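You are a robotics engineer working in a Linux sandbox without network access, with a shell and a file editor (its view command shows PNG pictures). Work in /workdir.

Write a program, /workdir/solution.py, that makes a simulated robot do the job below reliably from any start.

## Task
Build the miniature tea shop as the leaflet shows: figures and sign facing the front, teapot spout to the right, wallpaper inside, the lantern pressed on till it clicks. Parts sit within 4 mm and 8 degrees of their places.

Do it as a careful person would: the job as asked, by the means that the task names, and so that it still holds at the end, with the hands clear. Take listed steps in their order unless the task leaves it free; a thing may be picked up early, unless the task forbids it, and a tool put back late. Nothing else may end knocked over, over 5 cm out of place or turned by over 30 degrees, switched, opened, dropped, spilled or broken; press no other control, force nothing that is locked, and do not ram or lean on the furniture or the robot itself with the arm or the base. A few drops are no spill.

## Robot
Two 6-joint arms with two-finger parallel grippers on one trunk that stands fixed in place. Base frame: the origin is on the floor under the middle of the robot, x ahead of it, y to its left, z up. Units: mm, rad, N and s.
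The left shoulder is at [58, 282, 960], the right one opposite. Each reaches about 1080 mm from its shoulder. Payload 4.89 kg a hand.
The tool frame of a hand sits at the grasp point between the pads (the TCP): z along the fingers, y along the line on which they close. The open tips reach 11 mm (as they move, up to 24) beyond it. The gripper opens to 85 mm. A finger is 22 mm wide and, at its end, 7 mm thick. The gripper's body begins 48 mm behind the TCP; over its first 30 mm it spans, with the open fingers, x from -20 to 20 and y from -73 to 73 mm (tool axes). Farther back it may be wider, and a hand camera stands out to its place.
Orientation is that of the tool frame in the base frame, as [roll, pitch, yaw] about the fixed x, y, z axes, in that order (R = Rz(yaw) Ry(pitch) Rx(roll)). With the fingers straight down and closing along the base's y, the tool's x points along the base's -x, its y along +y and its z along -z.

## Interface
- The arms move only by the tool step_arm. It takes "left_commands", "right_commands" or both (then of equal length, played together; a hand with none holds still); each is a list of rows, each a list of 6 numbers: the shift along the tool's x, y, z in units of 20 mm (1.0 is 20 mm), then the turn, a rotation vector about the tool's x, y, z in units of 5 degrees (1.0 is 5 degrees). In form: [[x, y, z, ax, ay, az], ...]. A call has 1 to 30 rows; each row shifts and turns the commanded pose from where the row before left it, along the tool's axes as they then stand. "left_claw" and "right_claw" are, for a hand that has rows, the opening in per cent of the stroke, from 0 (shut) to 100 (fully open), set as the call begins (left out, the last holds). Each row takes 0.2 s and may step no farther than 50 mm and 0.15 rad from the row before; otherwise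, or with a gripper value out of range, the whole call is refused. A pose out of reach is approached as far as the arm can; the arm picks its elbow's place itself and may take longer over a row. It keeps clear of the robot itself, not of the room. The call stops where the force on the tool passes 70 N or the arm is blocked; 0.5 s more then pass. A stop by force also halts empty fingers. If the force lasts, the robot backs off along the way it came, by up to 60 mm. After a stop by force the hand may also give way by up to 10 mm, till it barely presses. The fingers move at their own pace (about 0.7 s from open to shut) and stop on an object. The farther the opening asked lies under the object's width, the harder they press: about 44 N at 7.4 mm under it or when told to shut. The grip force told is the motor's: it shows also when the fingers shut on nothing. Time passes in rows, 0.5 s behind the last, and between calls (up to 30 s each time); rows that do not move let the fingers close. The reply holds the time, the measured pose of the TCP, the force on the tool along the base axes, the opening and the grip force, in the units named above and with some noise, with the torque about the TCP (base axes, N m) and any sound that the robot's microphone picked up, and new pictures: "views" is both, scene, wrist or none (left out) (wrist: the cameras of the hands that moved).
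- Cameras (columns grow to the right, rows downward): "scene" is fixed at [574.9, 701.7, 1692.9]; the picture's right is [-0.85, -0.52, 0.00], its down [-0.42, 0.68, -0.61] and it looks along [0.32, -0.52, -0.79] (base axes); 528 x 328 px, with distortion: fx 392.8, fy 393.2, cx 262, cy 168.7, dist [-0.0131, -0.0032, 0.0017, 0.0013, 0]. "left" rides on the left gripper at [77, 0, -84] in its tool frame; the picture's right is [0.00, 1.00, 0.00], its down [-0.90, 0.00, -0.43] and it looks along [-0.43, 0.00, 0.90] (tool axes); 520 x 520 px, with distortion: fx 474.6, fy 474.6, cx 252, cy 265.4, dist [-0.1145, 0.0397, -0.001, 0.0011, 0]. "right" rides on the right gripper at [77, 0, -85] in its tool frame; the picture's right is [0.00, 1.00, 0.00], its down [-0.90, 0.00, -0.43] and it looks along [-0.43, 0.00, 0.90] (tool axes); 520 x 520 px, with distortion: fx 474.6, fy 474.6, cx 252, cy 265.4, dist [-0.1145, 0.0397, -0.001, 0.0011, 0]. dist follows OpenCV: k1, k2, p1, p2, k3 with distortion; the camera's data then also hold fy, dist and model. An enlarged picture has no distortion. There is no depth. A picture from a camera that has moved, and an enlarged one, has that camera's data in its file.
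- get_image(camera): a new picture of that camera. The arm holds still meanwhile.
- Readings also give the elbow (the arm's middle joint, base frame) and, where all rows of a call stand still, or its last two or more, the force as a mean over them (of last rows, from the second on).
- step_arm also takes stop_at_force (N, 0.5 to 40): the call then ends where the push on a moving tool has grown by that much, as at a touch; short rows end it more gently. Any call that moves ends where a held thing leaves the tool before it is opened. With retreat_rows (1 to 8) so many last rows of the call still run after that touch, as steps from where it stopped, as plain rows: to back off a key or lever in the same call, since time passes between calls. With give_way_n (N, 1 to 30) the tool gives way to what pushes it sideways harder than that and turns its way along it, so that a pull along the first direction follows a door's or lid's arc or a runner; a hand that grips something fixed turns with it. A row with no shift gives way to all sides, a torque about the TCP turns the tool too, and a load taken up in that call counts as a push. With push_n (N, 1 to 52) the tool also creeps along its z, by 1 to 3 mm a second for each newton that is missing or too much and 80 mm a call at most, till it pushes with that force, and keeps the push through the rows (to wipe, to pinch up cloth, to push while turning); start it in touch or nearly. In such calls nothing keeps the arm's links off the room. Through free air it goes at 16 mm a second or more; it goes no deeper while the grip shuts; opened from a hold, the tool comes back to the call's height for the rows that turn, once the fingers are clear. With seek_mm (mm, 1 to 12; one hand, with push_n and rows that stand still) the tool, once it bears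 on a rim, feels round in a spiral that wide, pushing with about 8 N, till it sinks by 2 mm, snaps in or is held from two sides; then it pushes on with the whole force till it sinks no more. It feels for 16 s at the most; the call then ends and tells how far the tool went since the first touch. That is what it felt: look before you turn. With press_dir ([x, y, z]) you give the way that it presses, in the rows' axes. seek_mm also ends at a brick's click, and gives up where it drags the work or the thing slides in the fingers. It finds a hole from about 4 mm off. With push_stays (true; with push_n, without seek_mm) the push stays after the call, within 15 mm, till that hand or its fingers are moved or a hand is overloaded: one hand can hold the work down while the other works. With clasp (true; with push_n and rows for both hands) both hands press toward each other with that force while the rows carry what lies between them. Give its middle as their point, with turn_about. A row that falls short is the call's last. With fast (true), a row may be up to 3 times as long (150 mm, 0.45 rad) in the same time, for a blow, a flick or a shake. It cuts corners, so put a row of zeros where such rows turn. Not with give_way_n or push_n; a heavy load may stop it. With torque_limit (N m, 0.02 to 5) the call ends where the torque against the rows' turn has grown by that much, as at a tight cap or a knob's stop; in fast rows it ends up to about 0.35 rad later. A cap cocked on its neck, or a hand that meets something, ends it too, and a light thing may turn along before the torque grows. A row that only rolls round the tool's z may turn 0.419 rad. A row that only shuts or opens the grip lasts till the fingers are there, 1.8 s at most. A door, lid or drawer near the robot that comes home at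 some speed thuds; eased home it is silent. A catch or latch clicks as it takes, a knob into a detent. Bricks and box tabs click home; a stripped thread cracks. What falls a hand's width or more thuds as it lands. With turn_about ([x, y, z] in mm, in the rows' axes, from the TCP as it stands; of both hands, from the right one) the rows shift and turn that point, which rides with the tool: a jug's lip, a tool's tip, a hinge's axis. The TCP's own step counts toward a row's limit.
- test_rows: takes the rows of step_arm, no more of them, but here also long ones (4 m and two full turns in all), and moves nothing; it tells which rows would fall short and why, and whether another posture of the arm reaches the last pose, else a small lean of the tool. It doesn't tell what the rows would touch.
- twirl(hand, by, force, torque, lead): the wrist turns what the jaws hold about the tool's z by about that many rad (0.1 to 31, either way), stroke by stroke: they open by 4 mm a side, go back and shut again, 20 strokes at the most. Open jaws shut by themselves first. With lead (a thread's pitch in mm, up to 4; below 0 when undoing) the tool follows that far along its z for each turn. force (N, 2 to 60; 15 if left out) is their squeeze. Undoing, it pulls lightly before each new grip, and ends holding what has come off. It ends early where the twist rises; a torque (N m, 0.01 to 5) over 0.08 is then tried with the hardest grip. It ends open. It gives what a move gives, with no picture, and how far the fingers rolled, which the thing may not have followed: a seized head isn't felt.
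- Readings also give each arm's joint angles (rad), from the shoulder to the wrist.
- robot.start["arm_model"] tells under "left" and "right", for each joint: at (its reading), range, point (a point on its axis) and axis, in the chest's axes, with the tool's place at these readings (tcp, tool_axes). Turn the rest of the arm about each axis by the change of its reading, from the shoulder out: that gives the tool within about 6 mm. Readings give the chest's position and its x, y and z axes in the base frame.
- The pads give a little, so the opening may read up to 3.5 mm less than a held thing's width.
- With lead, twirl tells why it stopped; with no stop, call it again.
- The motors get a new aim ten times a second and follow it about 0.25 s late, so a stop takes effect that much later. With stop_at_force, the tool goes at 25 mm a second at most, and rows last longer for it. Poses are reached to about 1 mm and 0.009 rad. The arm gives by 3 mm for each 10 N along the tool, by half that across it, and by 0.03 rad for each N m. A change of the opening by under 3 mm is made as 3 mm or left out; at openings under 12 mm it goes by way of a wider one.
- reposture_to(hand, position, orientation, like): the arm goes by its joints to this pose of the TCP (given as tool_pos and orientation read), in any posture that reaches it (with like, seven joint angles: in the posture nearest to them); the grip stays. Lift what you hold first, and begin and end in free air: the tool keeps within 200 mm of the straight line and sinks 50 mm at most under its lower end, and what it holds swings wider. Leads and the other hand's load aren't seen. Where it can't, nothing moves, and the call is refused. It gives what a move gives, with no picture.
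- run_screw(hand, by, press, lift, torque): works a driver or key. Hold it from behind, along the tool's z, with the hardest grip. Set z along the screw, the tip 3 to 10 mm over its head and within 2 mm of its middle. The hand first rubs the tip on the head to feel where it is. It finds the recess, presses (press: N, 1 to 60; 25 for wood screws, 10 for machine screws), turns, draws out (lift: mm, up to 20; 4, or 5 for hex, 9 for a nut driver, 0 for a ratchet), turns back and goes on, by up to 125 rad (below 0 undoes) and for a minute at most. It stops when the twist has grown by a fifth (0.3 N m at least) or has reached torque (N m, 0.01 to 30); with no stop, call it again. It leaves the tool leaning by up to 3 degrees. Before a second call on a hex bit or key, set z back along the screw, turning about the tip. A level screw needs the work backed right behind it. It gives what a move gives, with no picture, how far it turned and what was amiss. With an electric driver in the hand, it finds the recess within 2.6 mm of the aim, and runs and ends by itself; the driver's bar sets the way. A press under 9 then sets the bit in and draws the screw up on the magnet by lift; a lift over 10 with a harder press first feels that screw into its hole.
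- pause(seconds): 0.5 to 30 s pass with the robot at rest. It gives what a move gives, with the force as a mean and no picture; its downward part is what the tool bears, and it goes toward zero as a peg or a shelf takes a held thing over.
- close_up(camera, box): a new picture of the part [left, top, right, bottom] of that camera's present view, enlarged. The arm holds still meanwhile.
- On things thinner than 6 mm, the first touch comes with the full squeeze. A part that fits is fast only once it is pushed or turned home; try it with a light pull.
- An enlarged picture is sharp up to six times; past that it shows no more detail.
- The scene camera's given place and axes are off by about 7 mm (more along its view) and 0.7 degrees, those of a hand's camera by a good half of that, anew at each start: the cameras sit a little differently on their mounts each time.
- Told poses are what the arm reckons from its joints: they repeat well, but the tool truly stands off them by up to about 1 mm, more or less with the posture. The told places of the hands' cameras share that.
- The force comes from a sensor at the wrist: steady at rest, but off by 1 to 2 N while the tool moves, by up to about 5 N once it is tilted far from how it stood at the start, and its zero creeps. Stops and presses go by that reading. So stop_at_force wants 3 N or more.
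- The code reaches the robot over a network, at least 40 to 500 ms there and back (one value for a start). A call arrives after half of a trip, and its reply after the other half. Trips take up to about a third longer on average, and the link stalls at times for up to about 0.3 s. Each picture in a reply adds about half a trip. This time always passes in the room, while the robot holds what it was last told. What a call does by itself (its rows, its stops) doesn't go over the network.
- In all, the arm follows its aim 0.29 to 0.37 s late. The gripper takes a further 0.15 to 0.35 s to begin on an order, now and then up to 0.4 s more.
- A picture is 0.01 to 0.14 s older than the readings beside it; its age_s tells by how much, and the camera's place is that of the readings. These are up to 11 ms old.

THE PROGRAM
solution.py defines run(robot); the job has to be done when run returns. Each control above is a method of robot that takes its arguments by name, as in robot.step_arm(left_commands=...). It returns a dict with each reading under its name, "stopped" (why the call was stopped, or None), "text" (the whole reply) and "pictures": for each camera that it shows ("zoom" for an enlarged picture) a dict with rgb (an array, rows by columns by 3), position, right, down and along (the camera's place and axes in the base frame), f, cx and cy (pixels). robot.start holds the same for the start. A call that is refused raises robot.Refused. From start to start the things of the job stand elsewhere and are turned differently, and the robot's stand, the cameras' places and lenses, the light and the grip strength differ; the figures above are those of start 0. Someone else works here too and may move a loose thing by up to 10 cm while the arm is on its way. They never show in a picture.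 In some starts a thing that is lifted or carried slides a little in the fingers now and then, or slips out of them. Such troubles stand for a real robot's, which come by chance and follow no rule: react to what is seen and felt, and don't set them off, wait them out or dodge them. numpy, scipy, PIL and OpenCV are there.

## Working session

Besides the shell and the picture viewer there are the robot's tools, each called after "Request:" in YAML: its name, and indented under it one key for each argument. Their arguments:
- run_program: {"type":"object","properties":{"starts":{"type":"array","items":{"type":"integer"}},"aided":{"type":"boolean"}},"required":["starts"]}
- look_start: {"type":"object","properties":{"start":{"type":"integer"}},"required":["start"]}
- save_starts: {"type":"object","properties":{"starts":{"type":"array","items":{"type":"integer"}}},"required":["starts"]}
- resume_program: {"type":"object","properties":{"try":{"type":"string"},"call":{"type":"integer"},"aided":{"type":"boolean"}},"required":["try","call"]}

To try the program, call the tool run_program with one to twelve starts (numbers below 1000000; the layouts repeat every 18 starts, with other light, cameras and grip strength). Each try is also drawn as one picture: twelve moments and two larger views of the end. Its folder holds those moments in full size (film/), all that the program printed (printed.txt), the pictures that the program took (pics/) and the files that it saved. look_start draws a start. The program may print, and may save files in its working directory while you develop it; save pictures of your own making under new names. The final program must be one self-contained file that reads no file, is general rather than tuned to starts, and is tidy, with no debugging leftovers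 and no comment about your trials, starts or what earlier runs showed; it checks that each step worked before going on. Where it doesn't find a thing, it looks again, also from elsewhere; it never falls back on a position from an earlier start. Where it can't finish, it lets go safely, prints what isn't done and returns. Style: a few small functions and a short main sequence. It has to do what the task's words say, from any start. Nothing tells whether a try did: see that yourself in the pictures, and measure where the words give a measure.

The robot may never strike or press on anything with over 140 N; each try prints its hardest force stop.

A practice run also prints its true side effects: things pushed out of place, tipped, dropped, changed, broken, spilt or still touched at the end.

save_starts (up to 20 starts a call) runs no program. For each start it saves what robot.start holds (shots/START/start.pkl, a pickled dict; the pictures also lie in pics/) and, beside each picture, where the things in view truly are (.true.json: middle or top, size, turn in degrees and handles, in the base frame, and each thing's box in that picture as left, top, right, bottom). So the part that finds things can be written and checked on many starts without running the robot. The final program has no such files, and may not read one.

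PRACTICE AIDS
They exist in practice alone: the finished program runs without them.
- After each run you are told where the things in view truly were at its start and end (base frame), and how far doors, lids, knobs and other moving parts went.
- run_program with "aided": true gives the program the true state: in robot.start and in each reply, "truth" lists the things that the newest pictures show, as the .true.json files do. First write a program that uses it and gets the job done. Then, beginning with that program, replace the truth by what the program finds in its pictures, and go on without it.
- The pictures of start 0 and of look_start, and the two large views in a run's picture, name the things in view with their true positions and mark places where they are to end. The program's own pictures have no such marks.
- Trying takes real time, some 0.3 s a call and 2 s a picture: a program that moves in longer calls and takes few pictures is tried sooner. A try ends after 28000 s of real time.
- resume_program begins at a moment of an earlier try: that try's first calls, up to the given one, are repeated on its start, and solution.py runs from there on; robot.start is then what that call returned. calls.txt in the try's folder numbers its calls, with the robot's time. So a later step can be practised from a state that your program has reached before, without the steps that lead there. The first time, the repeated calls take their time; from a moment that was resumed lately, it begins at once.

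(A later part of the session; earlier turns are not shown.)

```bash
cd /workdir && cat src/25_search.py src/30_arm.py src/40_plan.py
```

```text
def colour_share(sights, pieces, at):
    """The share of a model's visible pixels that have about the expected colour."""
    agreement = [np.zeros(1)]
    for view, others in sights:
        own = outlines(view, pieces, at)
        labels, tones = paint(own + others)
        mine = (labels >= 0) & (labels < len(own)) & view.shown
        expected = tones[labels[mine]]
        play = 0.12 + 0.4 * np.linalg.norm(expected - TONES['table'], axis=1)
        agreement.append(np.exp(-((view.raw_tones[mine] - view.eye.cast - expected) ** 2).sum(1) / play ** 2))
    return np.concatenate(agreement).mean()


def fit_upright(sights, thing, at, play=10.0):
    """Fits a thing that stands on something level. Returns its place and the merit of the fit, 0 to 1."""
    turn = 0 if SYMMETRY[thing.kind] == 0 else 1.5 * play
    at, share, count = fit(sights, thing.pieces, at, (play, play, 0, 0, 0, turn))
    return at, share * colour_share(sights, thing.pieces, at) * min(count / 25, 1)


def table_map(views, colours, height):
    """The table from above at this height: positive where the colours show, negative where the table does."""
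    grid = np.array([[CELL, 0, AREA[0][0]], [0, CELL, AREA[1][0]], [0, 0, TABLE + height], [0, 0, 1]])
    size = tuple(int((high - low) / CELL) for low, high in AREA)
    total = 0
    for view in views:
        tones = view.raw_tones - view.eye.cast
        width = np.clip(0.6 * np.linalg.norm(TONES[colours[0]] - TONES['table']), 0.1, 0.3)
        likeness = [np.exp(-((tones - TONES[name]) ** 2).sum(2) / width ** 2) for name in ('table', *colours)]
        clear = cv2.erode((view.shown & (paint(scenery(view, []))[0] < 0)).astype(np.float32), np.ones((15, 15)))
        lens = np.array([[view.f, 0, SIDE / 2], [0, view.f, SIDE / 2], [0, 0, 1]])
        total += cv2.warpPerspective(np.dstack([(np.max(likeness[1:], 0) - likeness[0]) * clear, clear]),
                                     lens @ inv(view.camera)[:3] @ grid, size,
                                     flags=cv2.INTER_LINEAR | cv2.WARP_INVERSE_MAP)
    return total[..., 0] / np.maximum(total[..., 1], 1)


def candidates(views, kind, count):
    """The likeliest places of a kind of thing, by the colour and the outline of its top."""
    colours, height, *half = TOPS[kind]
    evidence = table_map(views, colours, height)
    rim = 6 + half[0] / 15
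    span = int((np.hypot(half[0], half[-1]) + rim) / CELL) + 2
    x, y = np.meshgrid(*[np.arange(-span, span + 1) * CELL] * 2)
    yaws, scores = np.arange(0, 180, 250 / half[0]) if len(half) == 2 else [0], []
    for yaw in yaws:
        c, s = np.cos(np.radians(yaw)), np.sin(np.radians(yaw))
        outside = (np.maximum(abs(c * x + s * y) - half[0], abs(c * y - s * x) - half[1]) if len(half) == 2
                   else np.hypot(x, y) - half[0])
        inner, outer = outside < 0, (outside >= 0) & (outside < rim)
        scores.append(cv2.filter2D(evidence, -1, inner / inner.sum() - 0.7 * outer / outer.sum(),
                                   borderType=cv2.BORDER_CONSTANT))
    best, which, places = np.max(scores, 0), np.argmax(scores, 0), []
    for _ in range(count):
        row, column = np.unravel_index(best.argmax(), best.shape)
        places.append(place(AREA[0][0] + column * CELL, AREA[1][0] + row * CELL, TABLE - FOOT.get(kind, 0),
                            yaws[which[row, column]]))
        cv2.circle(best, (int(column), int(row)), int(max(half[-1] / 2, 25) / CELL), -9, -1)
    return places


def fit_any_way_round(sights, thing, at):
    """The best fit over the ways in which the thing may be turned."""
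    turns = [0] if SYMMETRY[thing.kind] < 360 else range(0, 360, 180 if len(TOPS[thing.kind]) == 4 else 30)
    origin = place(y=-60 if thing.kind == 'full rack' else 0)  # a full rack is spotted by its long wall
    return max((fit_upright(sights, thing, at @ place(yaw=turn) @ origin) for turn in turns), key=lambda f: f[1])


def detect(views, sought, known):
    """Seeks things on the table among the known ones, and gives each that it finds its place."""
    sights, fits, kinds = [(view, scenery(view, known)) for view in views], [], [thing.kind for thing in sought]
    for kind in sorted(set(kinds)):
        for at in candidates(views, kind, 2 + kinds.count(kind)):
            fits.append((kind, *fit_any_way_round(sights, Thing(kind), at)))
    for kind, at, merit in sorted(fits, key=lambda entry: -entry[2]):
        taken = any(np.linalg.norm((thing.at - at)[:2, 3]) < 20 for thing in known + sought if thing.known)
        waiting = [thing for thing in sought if thing.kind == kind and not thing.known]
        if merit > CONVINCING and waiting and not taken:
            waiting[0].at = at


def learn_cast(eye, views):
    """The table fills most of these views, and its colour is known."""
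    eye.cast = np.median(np.vstack([view.raw_tones[view.shown][::7] for view in views]), 0) - TONES['table']


def learn_mount(eye, views, floor):
    """Finds how the camera sits from views of the chequered floor. Returns the floor's place."""
    pieces, matched = MODELS['floor'], []
    for view in views:
        sights = [(view, scenery(view, []))]
        starts = [floor @ place(x, y) for x, y in product((-9, 0, 9), repeat=2)]
        at, share, _ = max((fit(sights, pieces, start, (8, 8, 5, 1, 1, 2)) for start in starts), key=lambda f: f[2])
        if share > 0.6:
            matched.append((view, match_edges(view, pieces, at, sights[0][1], 2)))
    if len(matched) < 3:
        raise Trouble('the floor does not show well enough to check the camera')

    def errors(values):
        at = floor @ place(*values[6:9], values[9])
        return np.concatenate([misses(view, m, at, view.told @ twist(values[:6])) for view, m in matched]
                              + [values[:9] / (1, 1, 1, 0.2, 0.2, 0.2, 99, 99, 0.05)])

    values = least_squares(errors, least_squares(errors, np.zeros(10)).x, loss='soft_l1', f_scale=0.4).x
    eye.mount = twist(values[:6])
    return floor @ place(*values[6:8], 0, values[9])


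# ---------------------------------------------------------------- arms

DOWN = place(pitch=180)
STROKE = 85.0
STILL = [0.0] * 6


def hand_pose(x, y, z, yaw, tilt, roll=0.0):
    """Fingers down and camera toward -x, then tilted about the closing line (tips toward +x), then turned."""
    return place(x, y, z, yaw, -tilt, roll) @ DOWN


def posture(side, poses):
    """For tool poses: the spare reach, the wrist's bend, the last joint's angle and the arm's bearing."""
    mirror = np.array([1, side, 1])
    axes = poses[:, :3, :3] * mirror * mirror[:, None]
    wrist = poses[:, :3, 3] * mirror - (60, 420, 960) - 242 * axes[:, :, 2]
    bearing = np.arctan2(wrist[:, 1], wrist[:, 0]) + np.arcsin(134 / np.hypot(wrist[:, 0], wrist[:, 1]).clip(134))
    ahead = np.c_[np.cos(bearing), np.sin(bearing), 0 * bearing]
    link = np.cross(axes[:, :, 2], np.cross((0, 0, 1), ahead))
    bend = np.linalg.norm(link, axis=1)
    link /= bend[:, None]
    end = wrist - 100 * link
    roll = np.arctan2(-(link * axes[:, :, 1]).sum(1), -(link * axes[:, :, 0]).sum(1))
    return 817 - np.hypot((end * ahead).sum(1), end[:, 2]), bend, roll, bearing


def reachable(side, poses, spare=8.0, roll_limit=2.92):
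    reach, bend, roll, _ = posture(side, np.reshape(poses, (-1, 4, 4)))
    return (reach > spare) & (reach < 600) & (bend > 0.35) & (np.abs(roll) < roll_limit)


class Arm:
    def __init__(self, robot, name):
        self.robot, self.name, self.side = robot, name, 1 if name == 'left' else -1
        self.eye, self.reply, self.base = Eye(), robot.start, np.array([60.0, 420.0 * self.side])
        self.aim, self.heard = self.tool, []

    def reading(self, name):
        return np.array(self.reply[f'{self.name}_{name}'], float)

    @property
    def tool(self):
        roll, pitch, yaw = np.degrees(self.reading('orientation'))
        return place(*self.reading('tool_pos'), yaw, pitch, roll)

    @property
    def opening(self):
        return float(self.reading('opening'))

    def send(self, rows, opening=None, **options):
        """Plays the rows. Returns why they were stopped, or None."""
        if opening is not None:
            options[f'{self.name}_claw'] = float(np.clip(100 * opening / STROKE, 0, 100))
        for first in range(0, len(rows), 30):
            self.reply = self.robot.step_arm(**{f'{self.name}_commands': rows[first:first + 30]}, **options)
            self.heard += [line for line in self.reply['text'].splitlines() if 'heard' in line]
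            if self.reply['stopped']:
                break
        return self.reply['stopped']

    def follow(self, poses, **options):
        poses = [self.aim] + list(poses)
        rows = [(untwist(inv(a) @ b) / (20, 20, 20, 5, 5, 5)).tolist() for a, b in zip(poses, poses[1:])]
        stopped = self.send(rows + [STILL], **options)
        self.aim = self.tool if stopped or np.linalg.norm((self.tool - poses[-1])[:3, 3]) > 5 else poses[-1]
        return stopped

    def coordinates(self, pose):
        """The arguments of hand_pose, with the yaw counted as far round as the last joint has to turn."""
        roll, pitch, yaw = Rotation.from_matrix((pose @ DOWN)[:3, :3]).as_euler('xyz', degrees=True)
        _, _, last, bearing = posture(self.side, pose[None])
        about = self.side * np.degrees(last + bearing)[0]
        return np.r_[pose[:3, 3], about + wrap(yaw - about), -pitch, roll]

    def path(self, corners, step):
        """Poses along straight lines between poses, drawn in toward the shoulder where the reach ends."""
        corners, poses = [self.coordinates(corner) for corner in corners], []
        for a, b in zip(corners, corners[1:]):
            count = int(max(np.linalg.norm((b - a)[:3]) / step, np.linalg.norm((b - a)[3:]) / 7)) + 1
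            poses += [hand_pose(*point) for point in np.linspace(a, b, count + 1)[1:]]
        poses = np.array(poses)
        for _ in range(3):
            inward = self.base - poses[:, :2, 3]
            lack = (3 - posture(self.side, poses)[0]).clip(0)
            poses[:, :2, 3] += inward * (lack / np.linalg.norm(inward, axis=1))[:, None]
        return poses

    def go(self, goal, step=30.0, **options):
        return self.follow(self.path([self.aim, goal], step), **options)

    def settle(self, goal, points=((0, 0, 0),), tolerance=0.6, tries=3):
        """Nudges the hand until the points, given in the tool's frame, are as near as that to where they belong."""
        for _ in range(tries):
            if np.linalg.norm(apply(self.tool, points) - apply(goal, points), axis=1).max() < tolerance:
                break
            self.aim = goal @ twist(0.6 * untwist(inv(goal) @ self.tool))
            self.go(goal)

    def lift(self, height, **options):
        return self.go(raised(self.aim, height), **options)

    def press(self, force, **options):
        """Pushes straight down."""
        self.send([STILL] * 4, push_n=force, press_dir=(-self.aim[2, :3]).tolist(), **options)
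        self.aim = self.tool

    def grip(self, opening):
        self.send([STILL] * 3, opening)

    def look(self):
        picture = self.robot.get_image(camera=self.name)['pictures'][self.name]
        return View(picture, self.eye, self.tool, self.opening)


# ---------------------------------------------------------------- planning

HOVER = 60.0  # how far over a grip or a seat the hand stops to look
ROOM = ((200, 1400), (-900, 1000))  # the part of the room that the height map covers
CAMERA, SIGHT = np.array([77, 0, -84.5]), np.array([-0.43, 0, 0.903])  # in the tool's frame
TILTS = (0, 12, -12, 20, -20, 28, -28, 35, -35, 42, -42)


@dataclass
class Hold:
    """A way to hold a thing: its width there, the pads' contact in it, and how far from the tips that lies."""
    width: float
    z: float
    depth: float
    yaws: tuple = tuple(range(0, 360, 10))
    spots: tuple = ((0, 0),)
    lowest: float = 2.5  # the least height of the pads
    cost: float = 0.0


ALONG, ACROSS = (0, 180), (90, 270)  # yaws at which the fingers close along a thing's y, and along its x


def near(yaws, spread):
    return tuple((yaw + turn) % 360 for turn in sorted(range(-spread, spread + 1, 10), key=abs) for yaw in yaws)


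def head_holds(z):
    return [Hold(36, z, 8, near(ACROSS, 20)), Hold(36, z, 8, near(ACROSS, 50), cost=1)]


ROUGH = 6  # the cost of a hold that serves only to bring a thing nearer
HOLDS = {
    'urn': [Hold(30, 30, 12)], 'cat': head_holds(38), 'rabbit': head_holds(38), 'frog': head_holds(37),
    'dresser': [Hold(52, 58, 14, ACROSS), Hold(24, 58, 14, ALONG)],
    'counter': [Hold(32, 26, 8, ALONG, tuple((x, 0) for x in (0, -30, 30, -36, 36, -42, 42))),
                Hold(8, 36, 4, spots=((-38, 0), (38, 0)), lowest=32.5, cost=ROUGH)],
    'cake': [Hold(26, 10, 7)], 'stool': [Hold(26, 10, 7)], 'table': [Hold(44, 32, 8)],
    'teapot': [Hold(24, 10, 7, near(ALONG, 10)), Hold(24, 10, 7, near(ALONG, 40), cost=1)],
    'plant pot': [Hold(32, 20, 8)], 'lamp post': [Hold(17, 65, 10)], 'bush': [Hold(34, 9, 6)],
    'lantern': [Hold(28, 11, 7)], 'long wall': [Hold(8, 114, 14, ALONG, tuple((x, 0) for x in range(-40, 41, 20)))],
    'short wall': [Hold(8, 120, 14, ALONG)], 'sign': [Hold(5, 35, 9, ALONG)],
    'awning': [Hold(52, 6, 4.5, ALONG, lowest=2)],
    'floor': [Hold(8, 6, 4.5, ALONG, ((0, 6),), 2), Hold(40, 6, 4.5, ACROSS, ((0, 6),), 2, cost=0.3)]}


@dataclass
class Plan:
    """Who takes a thing how, and where it goes; grip is the tool's place in the thing's frame."""
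    cost: float
    arm: Arm
    width: float
    grip: np.ndarray
    goal: np.ndarray


@lru_cache(None)
def grips(kind):
    """For each hold of a kind: its width, and the tool's places in the thing's frame with their costs."""
    result = []
    for hold in HOLDS[kind]:
        tip, poses, costs = tip_reach(hold.width), [], []
        for spot, yaw, tilt in product(hold.spots, hold.yaws, TILTS):
            pose = hand_pose(*spot, hold.z, yaw, tilt) @ place(-np.clip(tilt / 5, -6, 6), 0, hold.depth - tip)
            poses.append(raised(pose, max(0, hold.lowest - apply(pose, [(-11, 0, tip), (11, 0, tip)])[:, 2].min())))
            costs.append(hold.cost + abs(spot[0]) / 60 + (tilt / 32) ** 2 + 0.3 * (tilt > 0))
        result.append((hold.width, np.array(poses), np.array(costs)))
    return result


def crust(xs, ys, zs, step):
    """Points on the faces of a box."""
    grid = np.array(list(product(*(np.linspace(*ends, int(abs(ends[1] - ends[0]) / step) + 2)
                                   for ends in (xs, ys, zs)))))
    return grid[np.isin(grid[:, 0], xs) | np.isin(grid[:, 2], zs[1:])]


@lru_cache(None)
def hand_points(opening):
    """Points on the fingers, the gripper, its camera and the wrist, in the tool's frame."""
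    half, tip = opening / 2, tip_reach(opening)
    finger = np.vstack([crust((-11, 11), (half, half + 7), (tip - 37, tip), 6),
                        crust((-7, 7), (half + 10, half + 13), (tip - 37, tip - 6), 7),
                        crust((-14, 14), (half, half + 32), (tip - 52, tip - 41), 8),
                        crust((-14, 14), (half + 24, half + 44), (-78, tip - 56), 9)])
    return np.vstack([finger, finger * (1, -1, 1), crust((-20, 20), (-40, 40), (-100, -48), 10),
                      crust((-54, -29), (-18, 18), (-122, -85), 10), crust((62, 100), (-24, 24), (-119, -83), 10),
                      *(ring(radius, z, count=20) for radius, z in ((40, -103), (42, -135), (48, -170), (75, -242)))])


@lru_cache(None)
def corners_of(kind):
    points = np.vstack([piece.points for piece in MODELS[kind]])
    return points[ConvexHull(points).vertices]


def footprint(thing):
    return outline_of(apply(thing.at, corners_of(thing.kind))[:, :2])


def foot_of(kind):
    """The ends of a thing's foot, or its middle if it is round."""
    half = 0 if SYMMETRY[kind] == 0 else corners_of(kind)[:, 0].max()
    return np.array([(-half, 0, 0), (half, 0, 0)])


def footprint_shift(thing, goal):
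    """How far a thing's corners are from where they would be at the goal."""
    return np.linalg.norm(apply(thing.at, corners_of(thing.kind)) - apply(goal, corners_of(thing.kind)), axis=1).max()


def stages(start, goal, count):
    """Level places from start to goal."""
    turn = wrap(yaw_of(goal) - yaw_of(start))
    return [place(*part * (goal - start)[:2, 3]) @ start @ place(yaw=part * turn) for part in np.linspace(0, 1, count)]


def swept(slab, goal, margin):
    return outline_of(*(footprint(Thing(slab.kind, at)) for at in stages(slab.at, goal, 4)), margin=margin)


def outline_of(*polygons, margin=0.0):
    """The convex outline around the polygons."""
    points = np.vstack(polygons)[:, None] + ring(margin, 0, count=12 if margin else 1)[:, :2]
    return cv2.convexHull(points.reshape(-1, 2).astype(np.float32))[:, 0]


def overlap(a, b):
    return cv2.intersectConvexConvex(a, b)[0] > 0


def distance_to(polygon, point):
    """Negative inside."""
    return -cv2.pointPolygonTest(polygon, (float(point[0]), float(point[1])), True)


def underside(thing):
    """Points along a thing's footprint, at the height of its lowest point."""
    corners = footprint(thing)
    rim = np.vstack([np.linspace(a, b, int(np.linalg.norm(b - a) / 8) + 2)
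                     for a, b in zip(corners, np.roll(corners, 1, 0))])
    lowest = apply(thing.at, corners_of(thing.kind))[:, 2].min()
    return np.c_[rim, np.full(len(rim), lowest)]


class Terrain:
    """The height of what stands on the table, widened by several margins."""
    MARGINS = (1, 2, 4, 14)

    def __init__(self, things):
        self.corner = np.array(ROOM)[:, 0]
        heights = np.full(np.ptp(ROOM, axis=1)[::-1], TABLE, np.float32)
        heights += (3 * (np.arange(*ROOM[0]) - 1115)).clip(0, 280)  # the leaflet
        bodies = [apply(thing.at, piece.points) for thing in things for piece in thing.pieces if not piece.normal]
        for points in sorted(bodies, key=lambda points: points[:, 2].max()):
            hull = cv2.convexHull(np.round((points[:, :2] - self.corner) * 16).astype(np.int32))
            cv2.fillConvexPoly(heights, hull, float(points[:, 2].max()), shift=4)
        self.maps = [cv2.dilate(heights, cv2.getStructuringElement(cv2.MORPH_ELLIPSE, (2 * margin + 1,) * 2))
                     for margin in self.MARGINS]

    def depths(self, poses, points):
        """For each margin and pose: how deep the points dip into the terrain."""
        spots = poses[:, :3, :3] @ points.T + poses[:, :3, 3:]
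        x, y = (np.clip(spots[:, i] - ROOM[i][0] + 0.5, 0, ROOM[i][1] - ROOM[i][0] - 1).astype(int) for i in (0, 1))
        return np.array([(heights[y, x] - spots[:, 2]).max(1) for heights in self.maps])

    def costs(self, arm, poses, openings, rise=HOVER):
        """The cost of each tool pose: infinite where the arm does not reach or the hand has no room."""
        costs, able = np.full(len(poses), np.inf), reachable(arm.side, poses) & reachable(arm.side, raised(poses, rise))
        if able.any():
            tight = self.depths(poses[able], np.vstack([hand_points(opening) for opening in openings])) > -1
            spare = posture(arm.side, raised(poses[able], rise))[0]
            costs[able] = np.where(tight[0], np.inf, 1.5 * tight[1] + 0.7 * tight[2] + (30 - spare).clip(0) / 40)
        return costs


def best_plan(arms, thing, goal, before, after, rise=HOVER):
    """The cheapest way to take a thing from its place to the goal in one grip, or None."""
    plans, symmetry = [], SYMMETRY[thing.kind]
    for arm, (width, poses, costs) in product(arms, grips(thing.kind)):
        taking = costs + before.costs(arm, thing.at @ poses, (width + 12,))
        if np.isinf(taking).all():
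            continue
        goals = [goal, goal @ place(yaw=180)] if symmetry == 180 else [goal]
        for end in goals:
            putting = after.costs(arm, end @ poses, (width, width + 8), rise)
            partners = np.arange(len(poses))
            if symmetry == 0:
                alike = np.abs(poses[:, None, 2] - poses[None, :, 2]).max(2) < 1e-6
                partners = np.where(alike, putting, np.inf).argmin(1)
                putting = np.where(alike, putting, np.inf).min(1)
            best = np.argmin(taking + putting)
            plans.append(Plan((taking + putting)[best], arm, width, poses[best],
                              end @ poses[partners[best]] @ inv(poses[best])))
    return min((plan for plan in plans if plan.cost < np.inf), key=lambda plan: plan.cost, default=None)


def reach_cost(arm, kind, at, rise):
    """The cost of the best grip on a thing at this place, by the arm's reach alone."""
    best = np.inf
    for _, poses, costs in grips(kind):
        able = reachable(arm.side, at @ poses, 14) & reachable(arm.side, raised(at @ poses, rise), 14)
        best = min(best, costs[able].min(initial=np.inf))
    return best


def viewpoint(arm, target, distance, yaws, tilts, terrain):
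    """The first pose with these tilts and yaws from which the arm's camera looks at the target, or None."""
    aim = place(*-(CAMERA + distance * SIGHT))
    poses = np.array([hand_pose(*target, yaw, tilt) @ aim for tilt in tilts for yaw in yaws])
    able = reachable(arm.side, poses, 15) & (terrain.depths(poses, hand_points(60))[-1] < -15)
    return poses[able.argmax()] if able.any() else None
```

```bash
cd /workdir && cat src/50_shop.py
```

```text
# ---------------------------------------------------------------- the job

@dataclass
class Step:
    """A part and its seat on the floor or the awning; engage is how far it slides on; rise, how high it comes in."""
    kind: str
    seat: np.ndarray
    engage: float = 9.0
    rise: float = HOVER
    on: str = 'floor'


LEAFLET = [
    Step('urn', place(80, 54)), Step('cat', place(0, 52)), Step('dresser', place(-78, 55)),
    Step('counter', place(0, 6)), Step('cake', place(38, 6, 31)), Step('teapot', place(-38, 6, 31)),
    Step('stool', place(-108, -60)), Step('table', place(-62, -60)), Step('stool', place(-16, -60)),
    Step('frog', place(-108, -60, 18)), Step('rabbit', place(-16, -60, 18)),
    Step('plant pot', place(52, -64)), Step('lamp post', place(112, -64)),
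    Step('bush', place(52, -64, 31)), Step('lantern', place(112, -64, 67)),
    Step('long wall', place(0, 82, -14), 14, 100), Step('short wall', place(-126, 42, -14, 90), 14, 100),
    Step('short wall', place(126, 42, -14, -90), 14, 100), Step('awning', place(0, 42, 112), 10, 40),
    Step('sign', place(0, 0, -2), 12, 40, 'awning')]
SURVEY = {'right': ((860, -390, 540, 155, -25), (860, -130, 540, 175, -25), (950, -200, 480, 10, 12)),
          'left': ((860, 450, 540, -150, -25), (860, 170, 540, -170, -25), (960, 380, 520, 0, 20))}
TRIES = 6
SLIDING = (3, 0.3, 3, 0.15, 3, 0.15)  # how far a thing may shift and turn between the pads, in the tool's axes


@dataclass
class Load:
    """A thing in a hand: its place in the tool's frame, and where a free fit to the hand's picture puts it."""
    thing: Thing
    held: np.ndarray
    seen: np.ndarray


class Workshop:
    def __init__(self, robot):
        self.right, self.left = self.arms = Arm(robot, 'right'), Arm(robot, 'left')
        self.floor, self.rack = Thing('floor'), Thing('rack')
        self.things = ([self.floor, self.rack] + [Thing(step.kind) for step in LEAFLET if step.kind not in SUNK]
                       + [Thing(kind, place(x, y, -RACK_SLOT), self.rack) for kind, x, y in RACKED])
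        self.fitted, self.table = [], None

    def others(self, *but):
        return [thing for thing in self.things if thing.known and thing not in but]

    def loose(self, *kinds):
        """The parts that are not yet in the shop, of these kinds or of all."""
        return [thing for thing in self.things[2:] if thing not in self.fitted and (thing.kind in kinds or not kinds)]

    def support(self, step):
        return next(thing for thing in self.things if thing.kind == step.on)

    # ---- moving about

    def travel(self, arm, goal, load=None, opening=None):
        """Goes up, across everything on the table, and down."""
        points, carried = hand_points(round(arm.opening if opening is None else opening)), load and load.thing
        if load:
            points = np.vstack([points, apply(inv(arm.tool), underside(Thing(carried.kind, arm.tool @ load.held)))])
        level = max(arm.aim[2, 3], goal[2, 3])
        ends = [raised(pose, level - pose[2, 3]) for pose in (arm.aim, goal)]
        dip = Terrain(self.others(carried)).depths(arm.path(ends, 8), points)[-1].max()
        ends = [raised(pose, max(0, dip + 15)) for pose in ends]
        stopped = arm.follow(arm.path([arm.aim, ends[0], ends[0], ends[1], ends[1], goal], 35), opening=opening)
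        if stopped or np.linalg.norm((arm.tool - goal)[:3, 3]) > 10:
            raise Trouble(f'the {arm.name} hand did not get through ({stopped})')

    def park(self, arm):
        pose = hand_pose(480, 560 * arm.side, 1080, 0, 0)
        if np.linalg.norm((arm.tool - pose)[:3, 3]) > 20:
            self.travel(arm, pose)

    def partner(self, arm):
        return self.left if arm is self.right else self.right

    def nearest_arm(self, point):
        return min(self.arms, key=lambda arm: np.linalg.norm(arm.base - point[:2]))

    # ---- looking

    def sights(self, views, thing):
        return [(view, scenery(view, self.others(thing))) for view in views]

    def views_of(self, arm, target, distance, yaws, count, aside=False):
        """Up to count pictures of a point, with the hand near the first of the yaws that the arm can manage.

        With aside they are taken from low down, and the other hand may stay over the point.
        """
        if not aside:
            self.park(self.partner(arm))
        terrain, tilts = Terrain(self.others()), (35, 28, 42) if aside else TILTS + (50, 58)
        poses = [viewpoint(arm, target, distance, near([yaw * arm.side], 20), tilts, terrain) for yaw in yaws]
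        views = []
        for pose in sorted([pose for pose in poses if pose is not None][:count], key=lambda p: arm.coordinates(p)[3]):
            self.travel(arm, pose, opening=STROKE)
            views.append(arm.look())
        return views

    def overview(self, arm):
        self.park(self.partner(arm))
        views = []
        for x, y, distance, yaw, tilt in SURVEY[arm.name]:
            self.travel(arm, hand_pose(x, y, TABLE, yaw, tilt) @ place(*-(CAMERA + distance * SIGHT)), opening=STROKE)
            views.append(arm.look())
        learn_cast(arm.eye, views[:2])
        return views

    def seek(self, things, views):
        """Finds those of the things whose places are not known, from closer by if the views do not show them."""
        for spot in [None] + [(x, y, TABLE) for y in (-380, -130, 120, 400) for x in (730, 950)]:
            missing = [thing for thing in things if not thing.known and not thing.base]
            if spot and missing:
                views = self.views_of(self.nearest_arm(spot), spot, 380, (0, -150, -60, 60), 2)
            full = Thing('full rack')
            if self.rack in missing and len(self.loose(*SUNK)) == len(RACKED):
                missing[missing.index(self.rack)] = full
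            detect(views, missing, self.others())
            self.rack.local = full.local if full.known else self.rack.local
        missing = [thing.kind for thing in things if not thing.known]
        if missing:
            raise Trouble(f'not found: {", ".join(missing)}')

    def survey(self):
        """Finds the floor, checks both cameras on it, and then finds all else."""
        views = self.overview(self.right) + self.overview(self.left)
        self.seek([self.floor], views)
        for arm in (self.left, self.right):
            views += self.views_of(arm, self.floor.at[:3, 3], 330, (20, -70, -165, 90, -115), 3)
            self.floor.at = learn_mount(arm.eye, views[-3:], self.floor.at)
            close = self.views_of(arm, self.floor.at[:3, 3], 190, (0, -90, -170, 80, -45, -130), 4)
            self.floor.at = learn_mount(arm.eye, close, self.floor.at)
        self.seek(self.things, views)
        for thing in self.loose(*SUNK):
            thing.at = fit_any_way_round(self.sights(views, thing), thing, thing.at)[0]
        self.table = outline_of(*map(footprint, self.things))

    def take_stock(self):
        """Looks the table over and finds whatever is no longer where it was."""
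        views = self.overview(self.right) + self.overview(self.left)
        for thing in [self.floor, self.rack] + self.loose():
            if thing.known and not self.refit(thing, views) and not thing.base:
                thing.local = None
        self.seek(self.things, views)

    def refit(self, thing, views):
        """Corrects a thing's place by the views. Tells whether it is there."""
        at, merit = fit_upright(self.sights(views, thing), thing, thing.at, 4)
        if merit > PLAUSIBLE:
            thing.at = at
        return merit > PLAUSIBLE

    def study(self, thing):
        """Looks at a thing from several sides to tell just where it is and which way it faces."""
        middle = apply(thing.at, corners_of(thing.kind).mean(0))
        distance = 150 + 2 * np.linalg.norm(np.ptp(corners_of(thing.kind), axis=0)) ** 0.85
        views = self.views_of(self.nearest_arm(middle), middle, distance, (0, -120, 120, -180, -60, 60), 3)
        at, merit = fit_any_way_round(self.sights(views, thing), thing, thing.at) if views else (None, 0)
        if merit < PLAUSIBLE:
            raise Trouble(f'the {thing.kind} is not where it should be')
        thing.at = at
        for part in self.loose():
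            if part.base is thing:
                self.refit(part, views)

    # ---- taking and putting

    def seize(self, thing, plan):
        """Closes the fingers on a thing where it stands."""
        arm, planned = plan.arm, thing.at
        self.park(self.partner(arm))
        self.travel(arm, raised(planned @ plan.grip, HOVER), opening=plan.width + 12)
        if not self.refit(thing, [arm.look()]) or np.linalg.norm((thing.at - planned)[:2, 3]) > 6:
            raise Trouble(f'the {thing.kind} is not where it was')
        pose = thing.at @ plan.grip
        arm.go(raised(pose, 35))
        if arm.go(pose, step=5, stop_at_force=6):
            raise Trouble(f'something is in the way to the {thing.kind}')
        arm.settle(pose)
        arm.grip(0)
        if not holds(plan):
            self.let_go(plan)
            raise Trouble(f'the fingers did not close on the {thing.kind}')

    def in_hand(self, view, tool, thing, held, freedom=SLIDING):
        """Fits a thing in the fingers of a tool. Returns its place in the tool's frame."""
        sights = [(view, scenery(view, self.others(thing), behind=True))]
        return inv(tool) @ fit(sights, MODELS[thing.kind], tool @ held, freedom, tool)[0]

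    def take(self, thing, plan):
        """Lifts a thing, and notes how it sits in the fingers."""
        arm = plan.arm
        self.seize(thing, plan)
        view = arm.look()
        squared = twist(untwist(inv(arm.tool) @ thing.at @ plan.grip) * (1, 0, 1, 0, 1, 0)) @ inv(plan.grip)
        sights = [(view, scenery(view, self.others(thing), behind=True))]
        turn = 4 * (SYMMETRY[thing.kind] > 0)
        held = inv(arm.tool) @ fit(sights, thing.pieces, arm.tool @ squared, (1.5, 1.5, 0, 0, 0, turn))[0]
        load = Load(thing, held, inv(arm.tool) @ fit(sights, thing.pieces, arm.tool @ held, SLIDING, arm.tool)[0])
        if arm.lift(16, step=4) or arm.lift(HOVER - 16, step=15) or not holds(plan):
            raise Trouble(f'the {thing.kind} slipped out of the fingers')
        return load

    def support_in(self, view, support, tool, load):
        """The place of the floor, the rack or the awning, as it shows under a load."""
        carried = Thing(load.thing.kind, tool @ load.held)
        sights = [(view, scenery(view, self.others(support, load.thing) + [carried]))]
        at, share, _ = fit(sights, support.pieces, support.at, (3, 3, 1, 0.15, 0.15, 1))
        if share < 0.45:
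            raise Trouble(f'the {support.kind} is not where it was')
        return at

    def inspect(self, arm, load, support, from_aside):
        """Checks on the load, which may have slid, and on what it is to stand on. Returns the latter's place."""
        view, thing = arm.look(), load.thing
        at = self.support_in(view, support, arm.tool, load)
        support.at = upright(at, support.at[2, 3])
        seen, foot = self.in_hand(view, arm.tool, thing, load.seen), foot_of(thing.kind)
        if np.linalg.norm(apply(seen, foot) - apply(load.seen, foot), axis=1).max() > 1.5:
            load.held, load.seen = seen @ inv(load.seen) @ load.held, seen
        if from_aside:
            middle = apply(arm.tool @ load.held, corners_of(thing.kind).mean(0) / 2)
            for side in self.views_of(self.partner(arm), middle, 400, (-45, -10, -75), 1, aside=True):
                self.park(self.partner(arm))
                tool = self.support_in(side, support, arm.tool, load) @ inv(at) @ arm.tool
                load.held = self.in_hand(side, tool, thing, load.held)
        return at

    def lower(self, arm, load, goal, engage):
        """Slides the load onto its seat, feeling for it if need be. Tells whether it got there."""
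        pose = goal @ inv(load.held)
        arm.go(raised(pose, engage + 3), step=10, stop_at_force=7)
        arm.settle(raised(pose, engage + 3), apply(load.held, foot_of(load.thing.kind)))
        arm.go(raised(pose, -2), step=1.5, stop_at_force=7)
        if engage and arm.tool[2, 3] - pose[2, 3] > 3:
            arm.press(10, seek_mm=4)
        return arm.tool[2, 3] - pose[2, 3] < (3 if engage else 12)

    def let_go(self, plan):
        plan.arm.grip(plan.width + 8)
        plan.arm.lift(20, step=7)
        plan.arm.lift(HOVER - 20)

    def deliver(self, load, plan, goal, engage=0.0, support=None):
        """Brings the load to the goal, which lies on the table or on a support."""
        arm, seat = plan.arm, support and inv(support.at) @ goal
        self.travel(arm, raised(goal @ inv(load.held), engage + 22), load)
        for again in range(3):
            if support:
                goal = self.inspect(arm, load, support, again or load.thing.kind == 'long wall') @ seat
            arrived = holds(plan) and self.lower(arm, load, goal, engage)
            if not holds(plan):
                raise Trouble(f'the {load.thing.kind} slipped out of the fingers')
            if arrived:
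                return
            arm.lift((goal @ inv(load.held) - arm.aim)[2, 3] + engage + 25, step=4)
        raise Trouble(f'the {load.thing.kind} does not go into its place')

    def carry(self, thing, plan, step=None):
        """Moves a thing by a plan, to a spot on the table or into a step's seat; failing that, puts it back."""
        support = step and self.support(step)
        seat = inv(support.at) @ plan.goal if step else plan.goal
        load = self.take(thing, plan)
        try:
            self.deliver(load, plan, plan.goal, step.engage if step else 0, support)
        except Trouble:
            if holds(plan):
                self.deliver(load, plan, thing.at, RACK_SLOT if thing.base else 0, thing.base)
                self.let_go(plan)
            raise
        self.let_go(plan)
        thing.local, thing.base = seat, support
        if not self.refit(thing, [plan.arm.look()]):
            self.study(thing)

    # ---- making room and getting within reach

    def free_places(self, thing, keep_off):
        """Places on the table with room for the thing and the fingers, the handiest first."""
        taken, places = [footprint(other) for other in self.others(thing)] + list(keep_off), []
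        low, high = self.table.min(0), self.table.max(0)
        for x, y in product(np.arange(low[0], high[0], 15), np.arange(low[1], high[1], 15)):
            if distance_to(self.table, (x, y)) > -12 or min(distance_to(other, (x, y)) for other in taken) < 25:
                continue
            for turn in range(0, SYMMETRY[thing.kind] or 1, 45):
                moved = Thing(thing.kind, place(x, y, TABLE, yaw_of(thing.at) + turn))
                shape = footprint(moved)
                room = [margin for margin in (14, 22, 32)
                        if not any(overlap(outline_of(shape, margin=margin), other) for other in taken)]
                if room and max(distance_to(self.table, corner) for corner in shape) < 10:
                    way = np.linalg.norm((moved.at - thing.at)[:2, 3])
                    places.append((way / 300 + 0.1 * (turn > 0) - 0.5 * len(room), moved.at))
        return places

    def relay_plan(self, thing, step=None, keep_off=()):
        """A plan that puts a thing on a free spot; with a step, one from where it can be taken to its seat."""
        before, after = Terrain(self.others()), Terrain(self.others(thing))
        seat, arms = step and self.support(step).at @ step.seat, [self.nearest_arm(thing.at[:2, 3])]
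        if step:
            arms.append(min(self.arms, key=lambda arm: reach_cost(arm, thing.kind, seat, step.rise)))

        def handiness(entry):
            return entry[0] + max(0, max(np.linalg.norm(arm.base - entry[1][:2, 3]) for arm in arms) - 860) / 40

        for _, goal in sorted(self.free_places(thing, keep_off), key=handiness)[:400:3]:
            plan = best_plan(self.arms, thing, goal, before, after)
            onward = plan and step and best_plan(self.arms, Thing(thing.kind, plan.goal), seat, after, after, step.rise)
            if plan and (not step or onward and onward.cost < ROUGH):
                return plan
        raise Trouble(f'there is no way to move the {thing.kind}')

    def slide(self, slab, handle, goal):
        """Clears the way, then draws the floor or the rack over the table by something fixed in it."""
        if footprint_shift(slab, goal) < 8:
            return
        lane = swept(slab, goal, 10)
        for thing in self.loose():
            if not thing.base and overlap(footprint(thing), lane):
                self.carry(thing, self.relay_plan(thing, keep_off=[lane]))
        plan = best_plan(self.arms, handle, goal @ inv(slab.at) @ handle.at, Terrain(self.others()), Terrain([]))
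        if not plan:
            raise Trouble(f'there is no grip to draw the {slab.kind} by')
        self.seize(handle, plan)
        arm, start = plan.arm, plan.arm.tool
        arm.follow([at @ inv(slab.at) @ arm.aim for at in stages(slab.at, goal, 30)[1:]], stop_at_force=25)
        slab.at = upright(arm.tool @ inv(start) @ slab.at, slab.at[2, 3])
        self.let_go(plan)
        self.study(slab)
        if footprint_shift(slab, goal) > 15:
            raise Trouble(f'the {slab.kind} did not come along')

    def floor_goal(self):
        """The place for the floor that has all seats within reach, with the least to be cleared away."""
        loose = [(footprint(thing), 3 if thing.kind == 'awning' else 1) for thing in self.loose() if not thing.base]
        rack, rack_lane = footprint(self.rack), swept(self.rack, place(-110) @ self.rack.at, 5)
        gap = min(6, min(distance_to(a, corner) for a, b in permutations([rack, footprint(self.floor)])
                         for corner in b) - 1)
        best = (np.inf, self.floor.at)
        for x, y, turn in product(range(0, -221, -10), range(-120, 121, 15), (0, -14, 14, -28, 28)):
            moved, stays = Thing('floor', place(x, y) @ self.floor.at @ place(yaw=turn)), x == y == turn == 0
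            shape, lane = footprint(moved), swept(self.floor, moved.at, 10)
            if not stays and (overlap(swept(self.floor, moved.at, gap), rack)
                              or lane[:, 0].min() < self.table[:, 0].min() - 10):
                continue
            cost = 3 * overlap(shape, rack_lane) + (not stays) * (
                1 + np.hypot(x, y) / 300 + abs(turn) / 30 + sum(n for other, n in loose if overlap(other, lane)))
            for step in LEAFLET[:-1]:
                seat = moved.at @ step.seat
                if step.kind not in SUNK and step.kind != 'awning':
                    cost += min(1.5, (max(np.linalg.norm(self.right.base - seat[:2, 3]) - 890, 0) / 130) ** 2)
                elif cost < best[0]:
                    cost += 2 * reach_cost(self.left, step.kind, seat, step.rise)
            if cost < best[0]:
                best = (cost, moved.at)
        return best[1]

    def rack_goal(self):
        """The place for the rack that has the walls within reach."""
        best = (np.inf, self.rack.at)
        for x, y in product(range(0, -171, -10), range(-30, 91, 15)):
            goal, stays = place(x, y) @ self.rack.at, x == y == 0
            if not stays and overlap(swept(self.rack, goal, 5), footprint(self.floor)):
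                continue
            blocked = any(overlap(swept(self.rack, goal, 10), footprint(thing)) for thing in self.loose('awning'))
            cost = (not stays) * (1 + np.hypot(x, y) / 300 + 3 * blocked)
            cost += sum(2 * reach_cost(self.left, thing.kind, place(x, y) @ thing.at, HOVER)
                        for thing in self.loose(*SUNK))
            if cost < best[0]:
                best = (cost, goal)
        return best[1]

    # ---- the steps

    def fetch_floor(self):
        self.slide(self.floor, self.floor, self.floor_goal())

    def move_rack(self, goal=None):
        self.slide(self.rack, self.loose('sign')[0], self.rack_goal() if goal is None else goal)

    def direct_plan(self, thing, step):
        plan = best_plan(self.arms, thing, self.support(step).at @ step.seat, Terrain(self.others()),
                         Terrain(self.others(thing)), step.rise)
        return plan if plan and plan.cost < ROUGH else None

    def install(self, step):
        thing = self.loose(step.kind)[0]
        if SYMMETRY[thing.kind] == 360 and not thing.base:
            self.study(thing)
        if not self.direct_plan(thing, step) and not thing.base:
            self.carry(thing, self.relay_plan(thing, step))
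        plan = self.direct_plan(thing, step)
        if not plan:
            raise Trouble(f'there is no grip that brings the {thing.kind} to its seat')
        for arm in self.arms:
            arm.heard.clear()
        self.carry(thing, plan, step)
        self.fitted.append(thing)

    def press_lantern(self):
        """Presses on the lantern's cap with the shut finger tips, harder and harder, till it clicks."""
        cap = apply(next(thing for thing in self.fitted if thing.kind == 'lantern').at, (0, 0, 28))
        poses = np.array([hand_pose(*cap, yaw, tilt) @ place(-9 * np.sign(tilt), 0, -tip_reach(0))
                          for tilt in TILTS for yaw in range(0, 360, 20)])
        costs = [Terrain(self.others()).costs(arm, raised(poses, 4), (0,)) + np.arange(len(poses)) / 30
                 for arm in self.arms]
        side, index = np.unravel_index(np.argmin(costs), np.shape(costs))
        arm, pose = self.arms[side], poses[index]
        self.park(self.partner(arm))
        self.travel(arm, raised(pose, 30), opening=0)
        arm.go(raised(pose, -3), step=3, stop_at_force=5)
        for force in (15, 25, 35, 45, 52):
            if not self.clicked:
                arm.press(force)
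        arm.lift(HOVER, step=10)
        if not self.clicked:
            raise Trouble('the lantern did not click')

    @property
    def clicked(self):
        return any(word in sound for arm in self.arms for sound in arm.heard for word in ('snap', 'click'))

    def withdraw(self):
        """Takes the hands up from the work."""
        for arm in self.arms:
            if arm.tool[2, 3] < TABLE + 200:
                arm.lift(HOVER, step=15)

    def attempt(self, action, *arguments):
        """Does one part of the job; after a mishap it looks the table over and begins that part again."""
        for tries_left in reversed(range(TRIES)):
            try:
                if tries_left < TRIES - 1 and self.table is not None:
                    self.take_stock()
                return action(*arguments)
            except Trouble as trouble:
                print(f'Mishap: {trouble}.')
                self.withdraw()
                if not tries_left:
                    raise


def holds(plan):
    return plan.width - 4.5 < plan.arm.opening < plan.width + 3


def run(robot):
    shop = Workshop(robot)
    try:
        shop.attempt(shop.survey)
        shop.attempt(shop.fetch_floor)
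        for step in LEAFLET:
            if step.kind == 'long wall':
                rack_home = shop.rack.at
                shop.attempt(shop.move_rack)
            if step.kind == 'awning':
                shop.attempt(shop.move_rack, rack_home)
            shop.attempt(shop.install, step)
            if step.kind == 'lantern':
                shop.attempt(shop.press_lantern)
    except (Trouble, robot.Refused) as trouble:
        print(f'Stopped: {trouble}. Not fitted: {", ".join(thing.kind for thing in shop.loose())}.')
    for arm in shop.arms:
        shop.park(arm)
```

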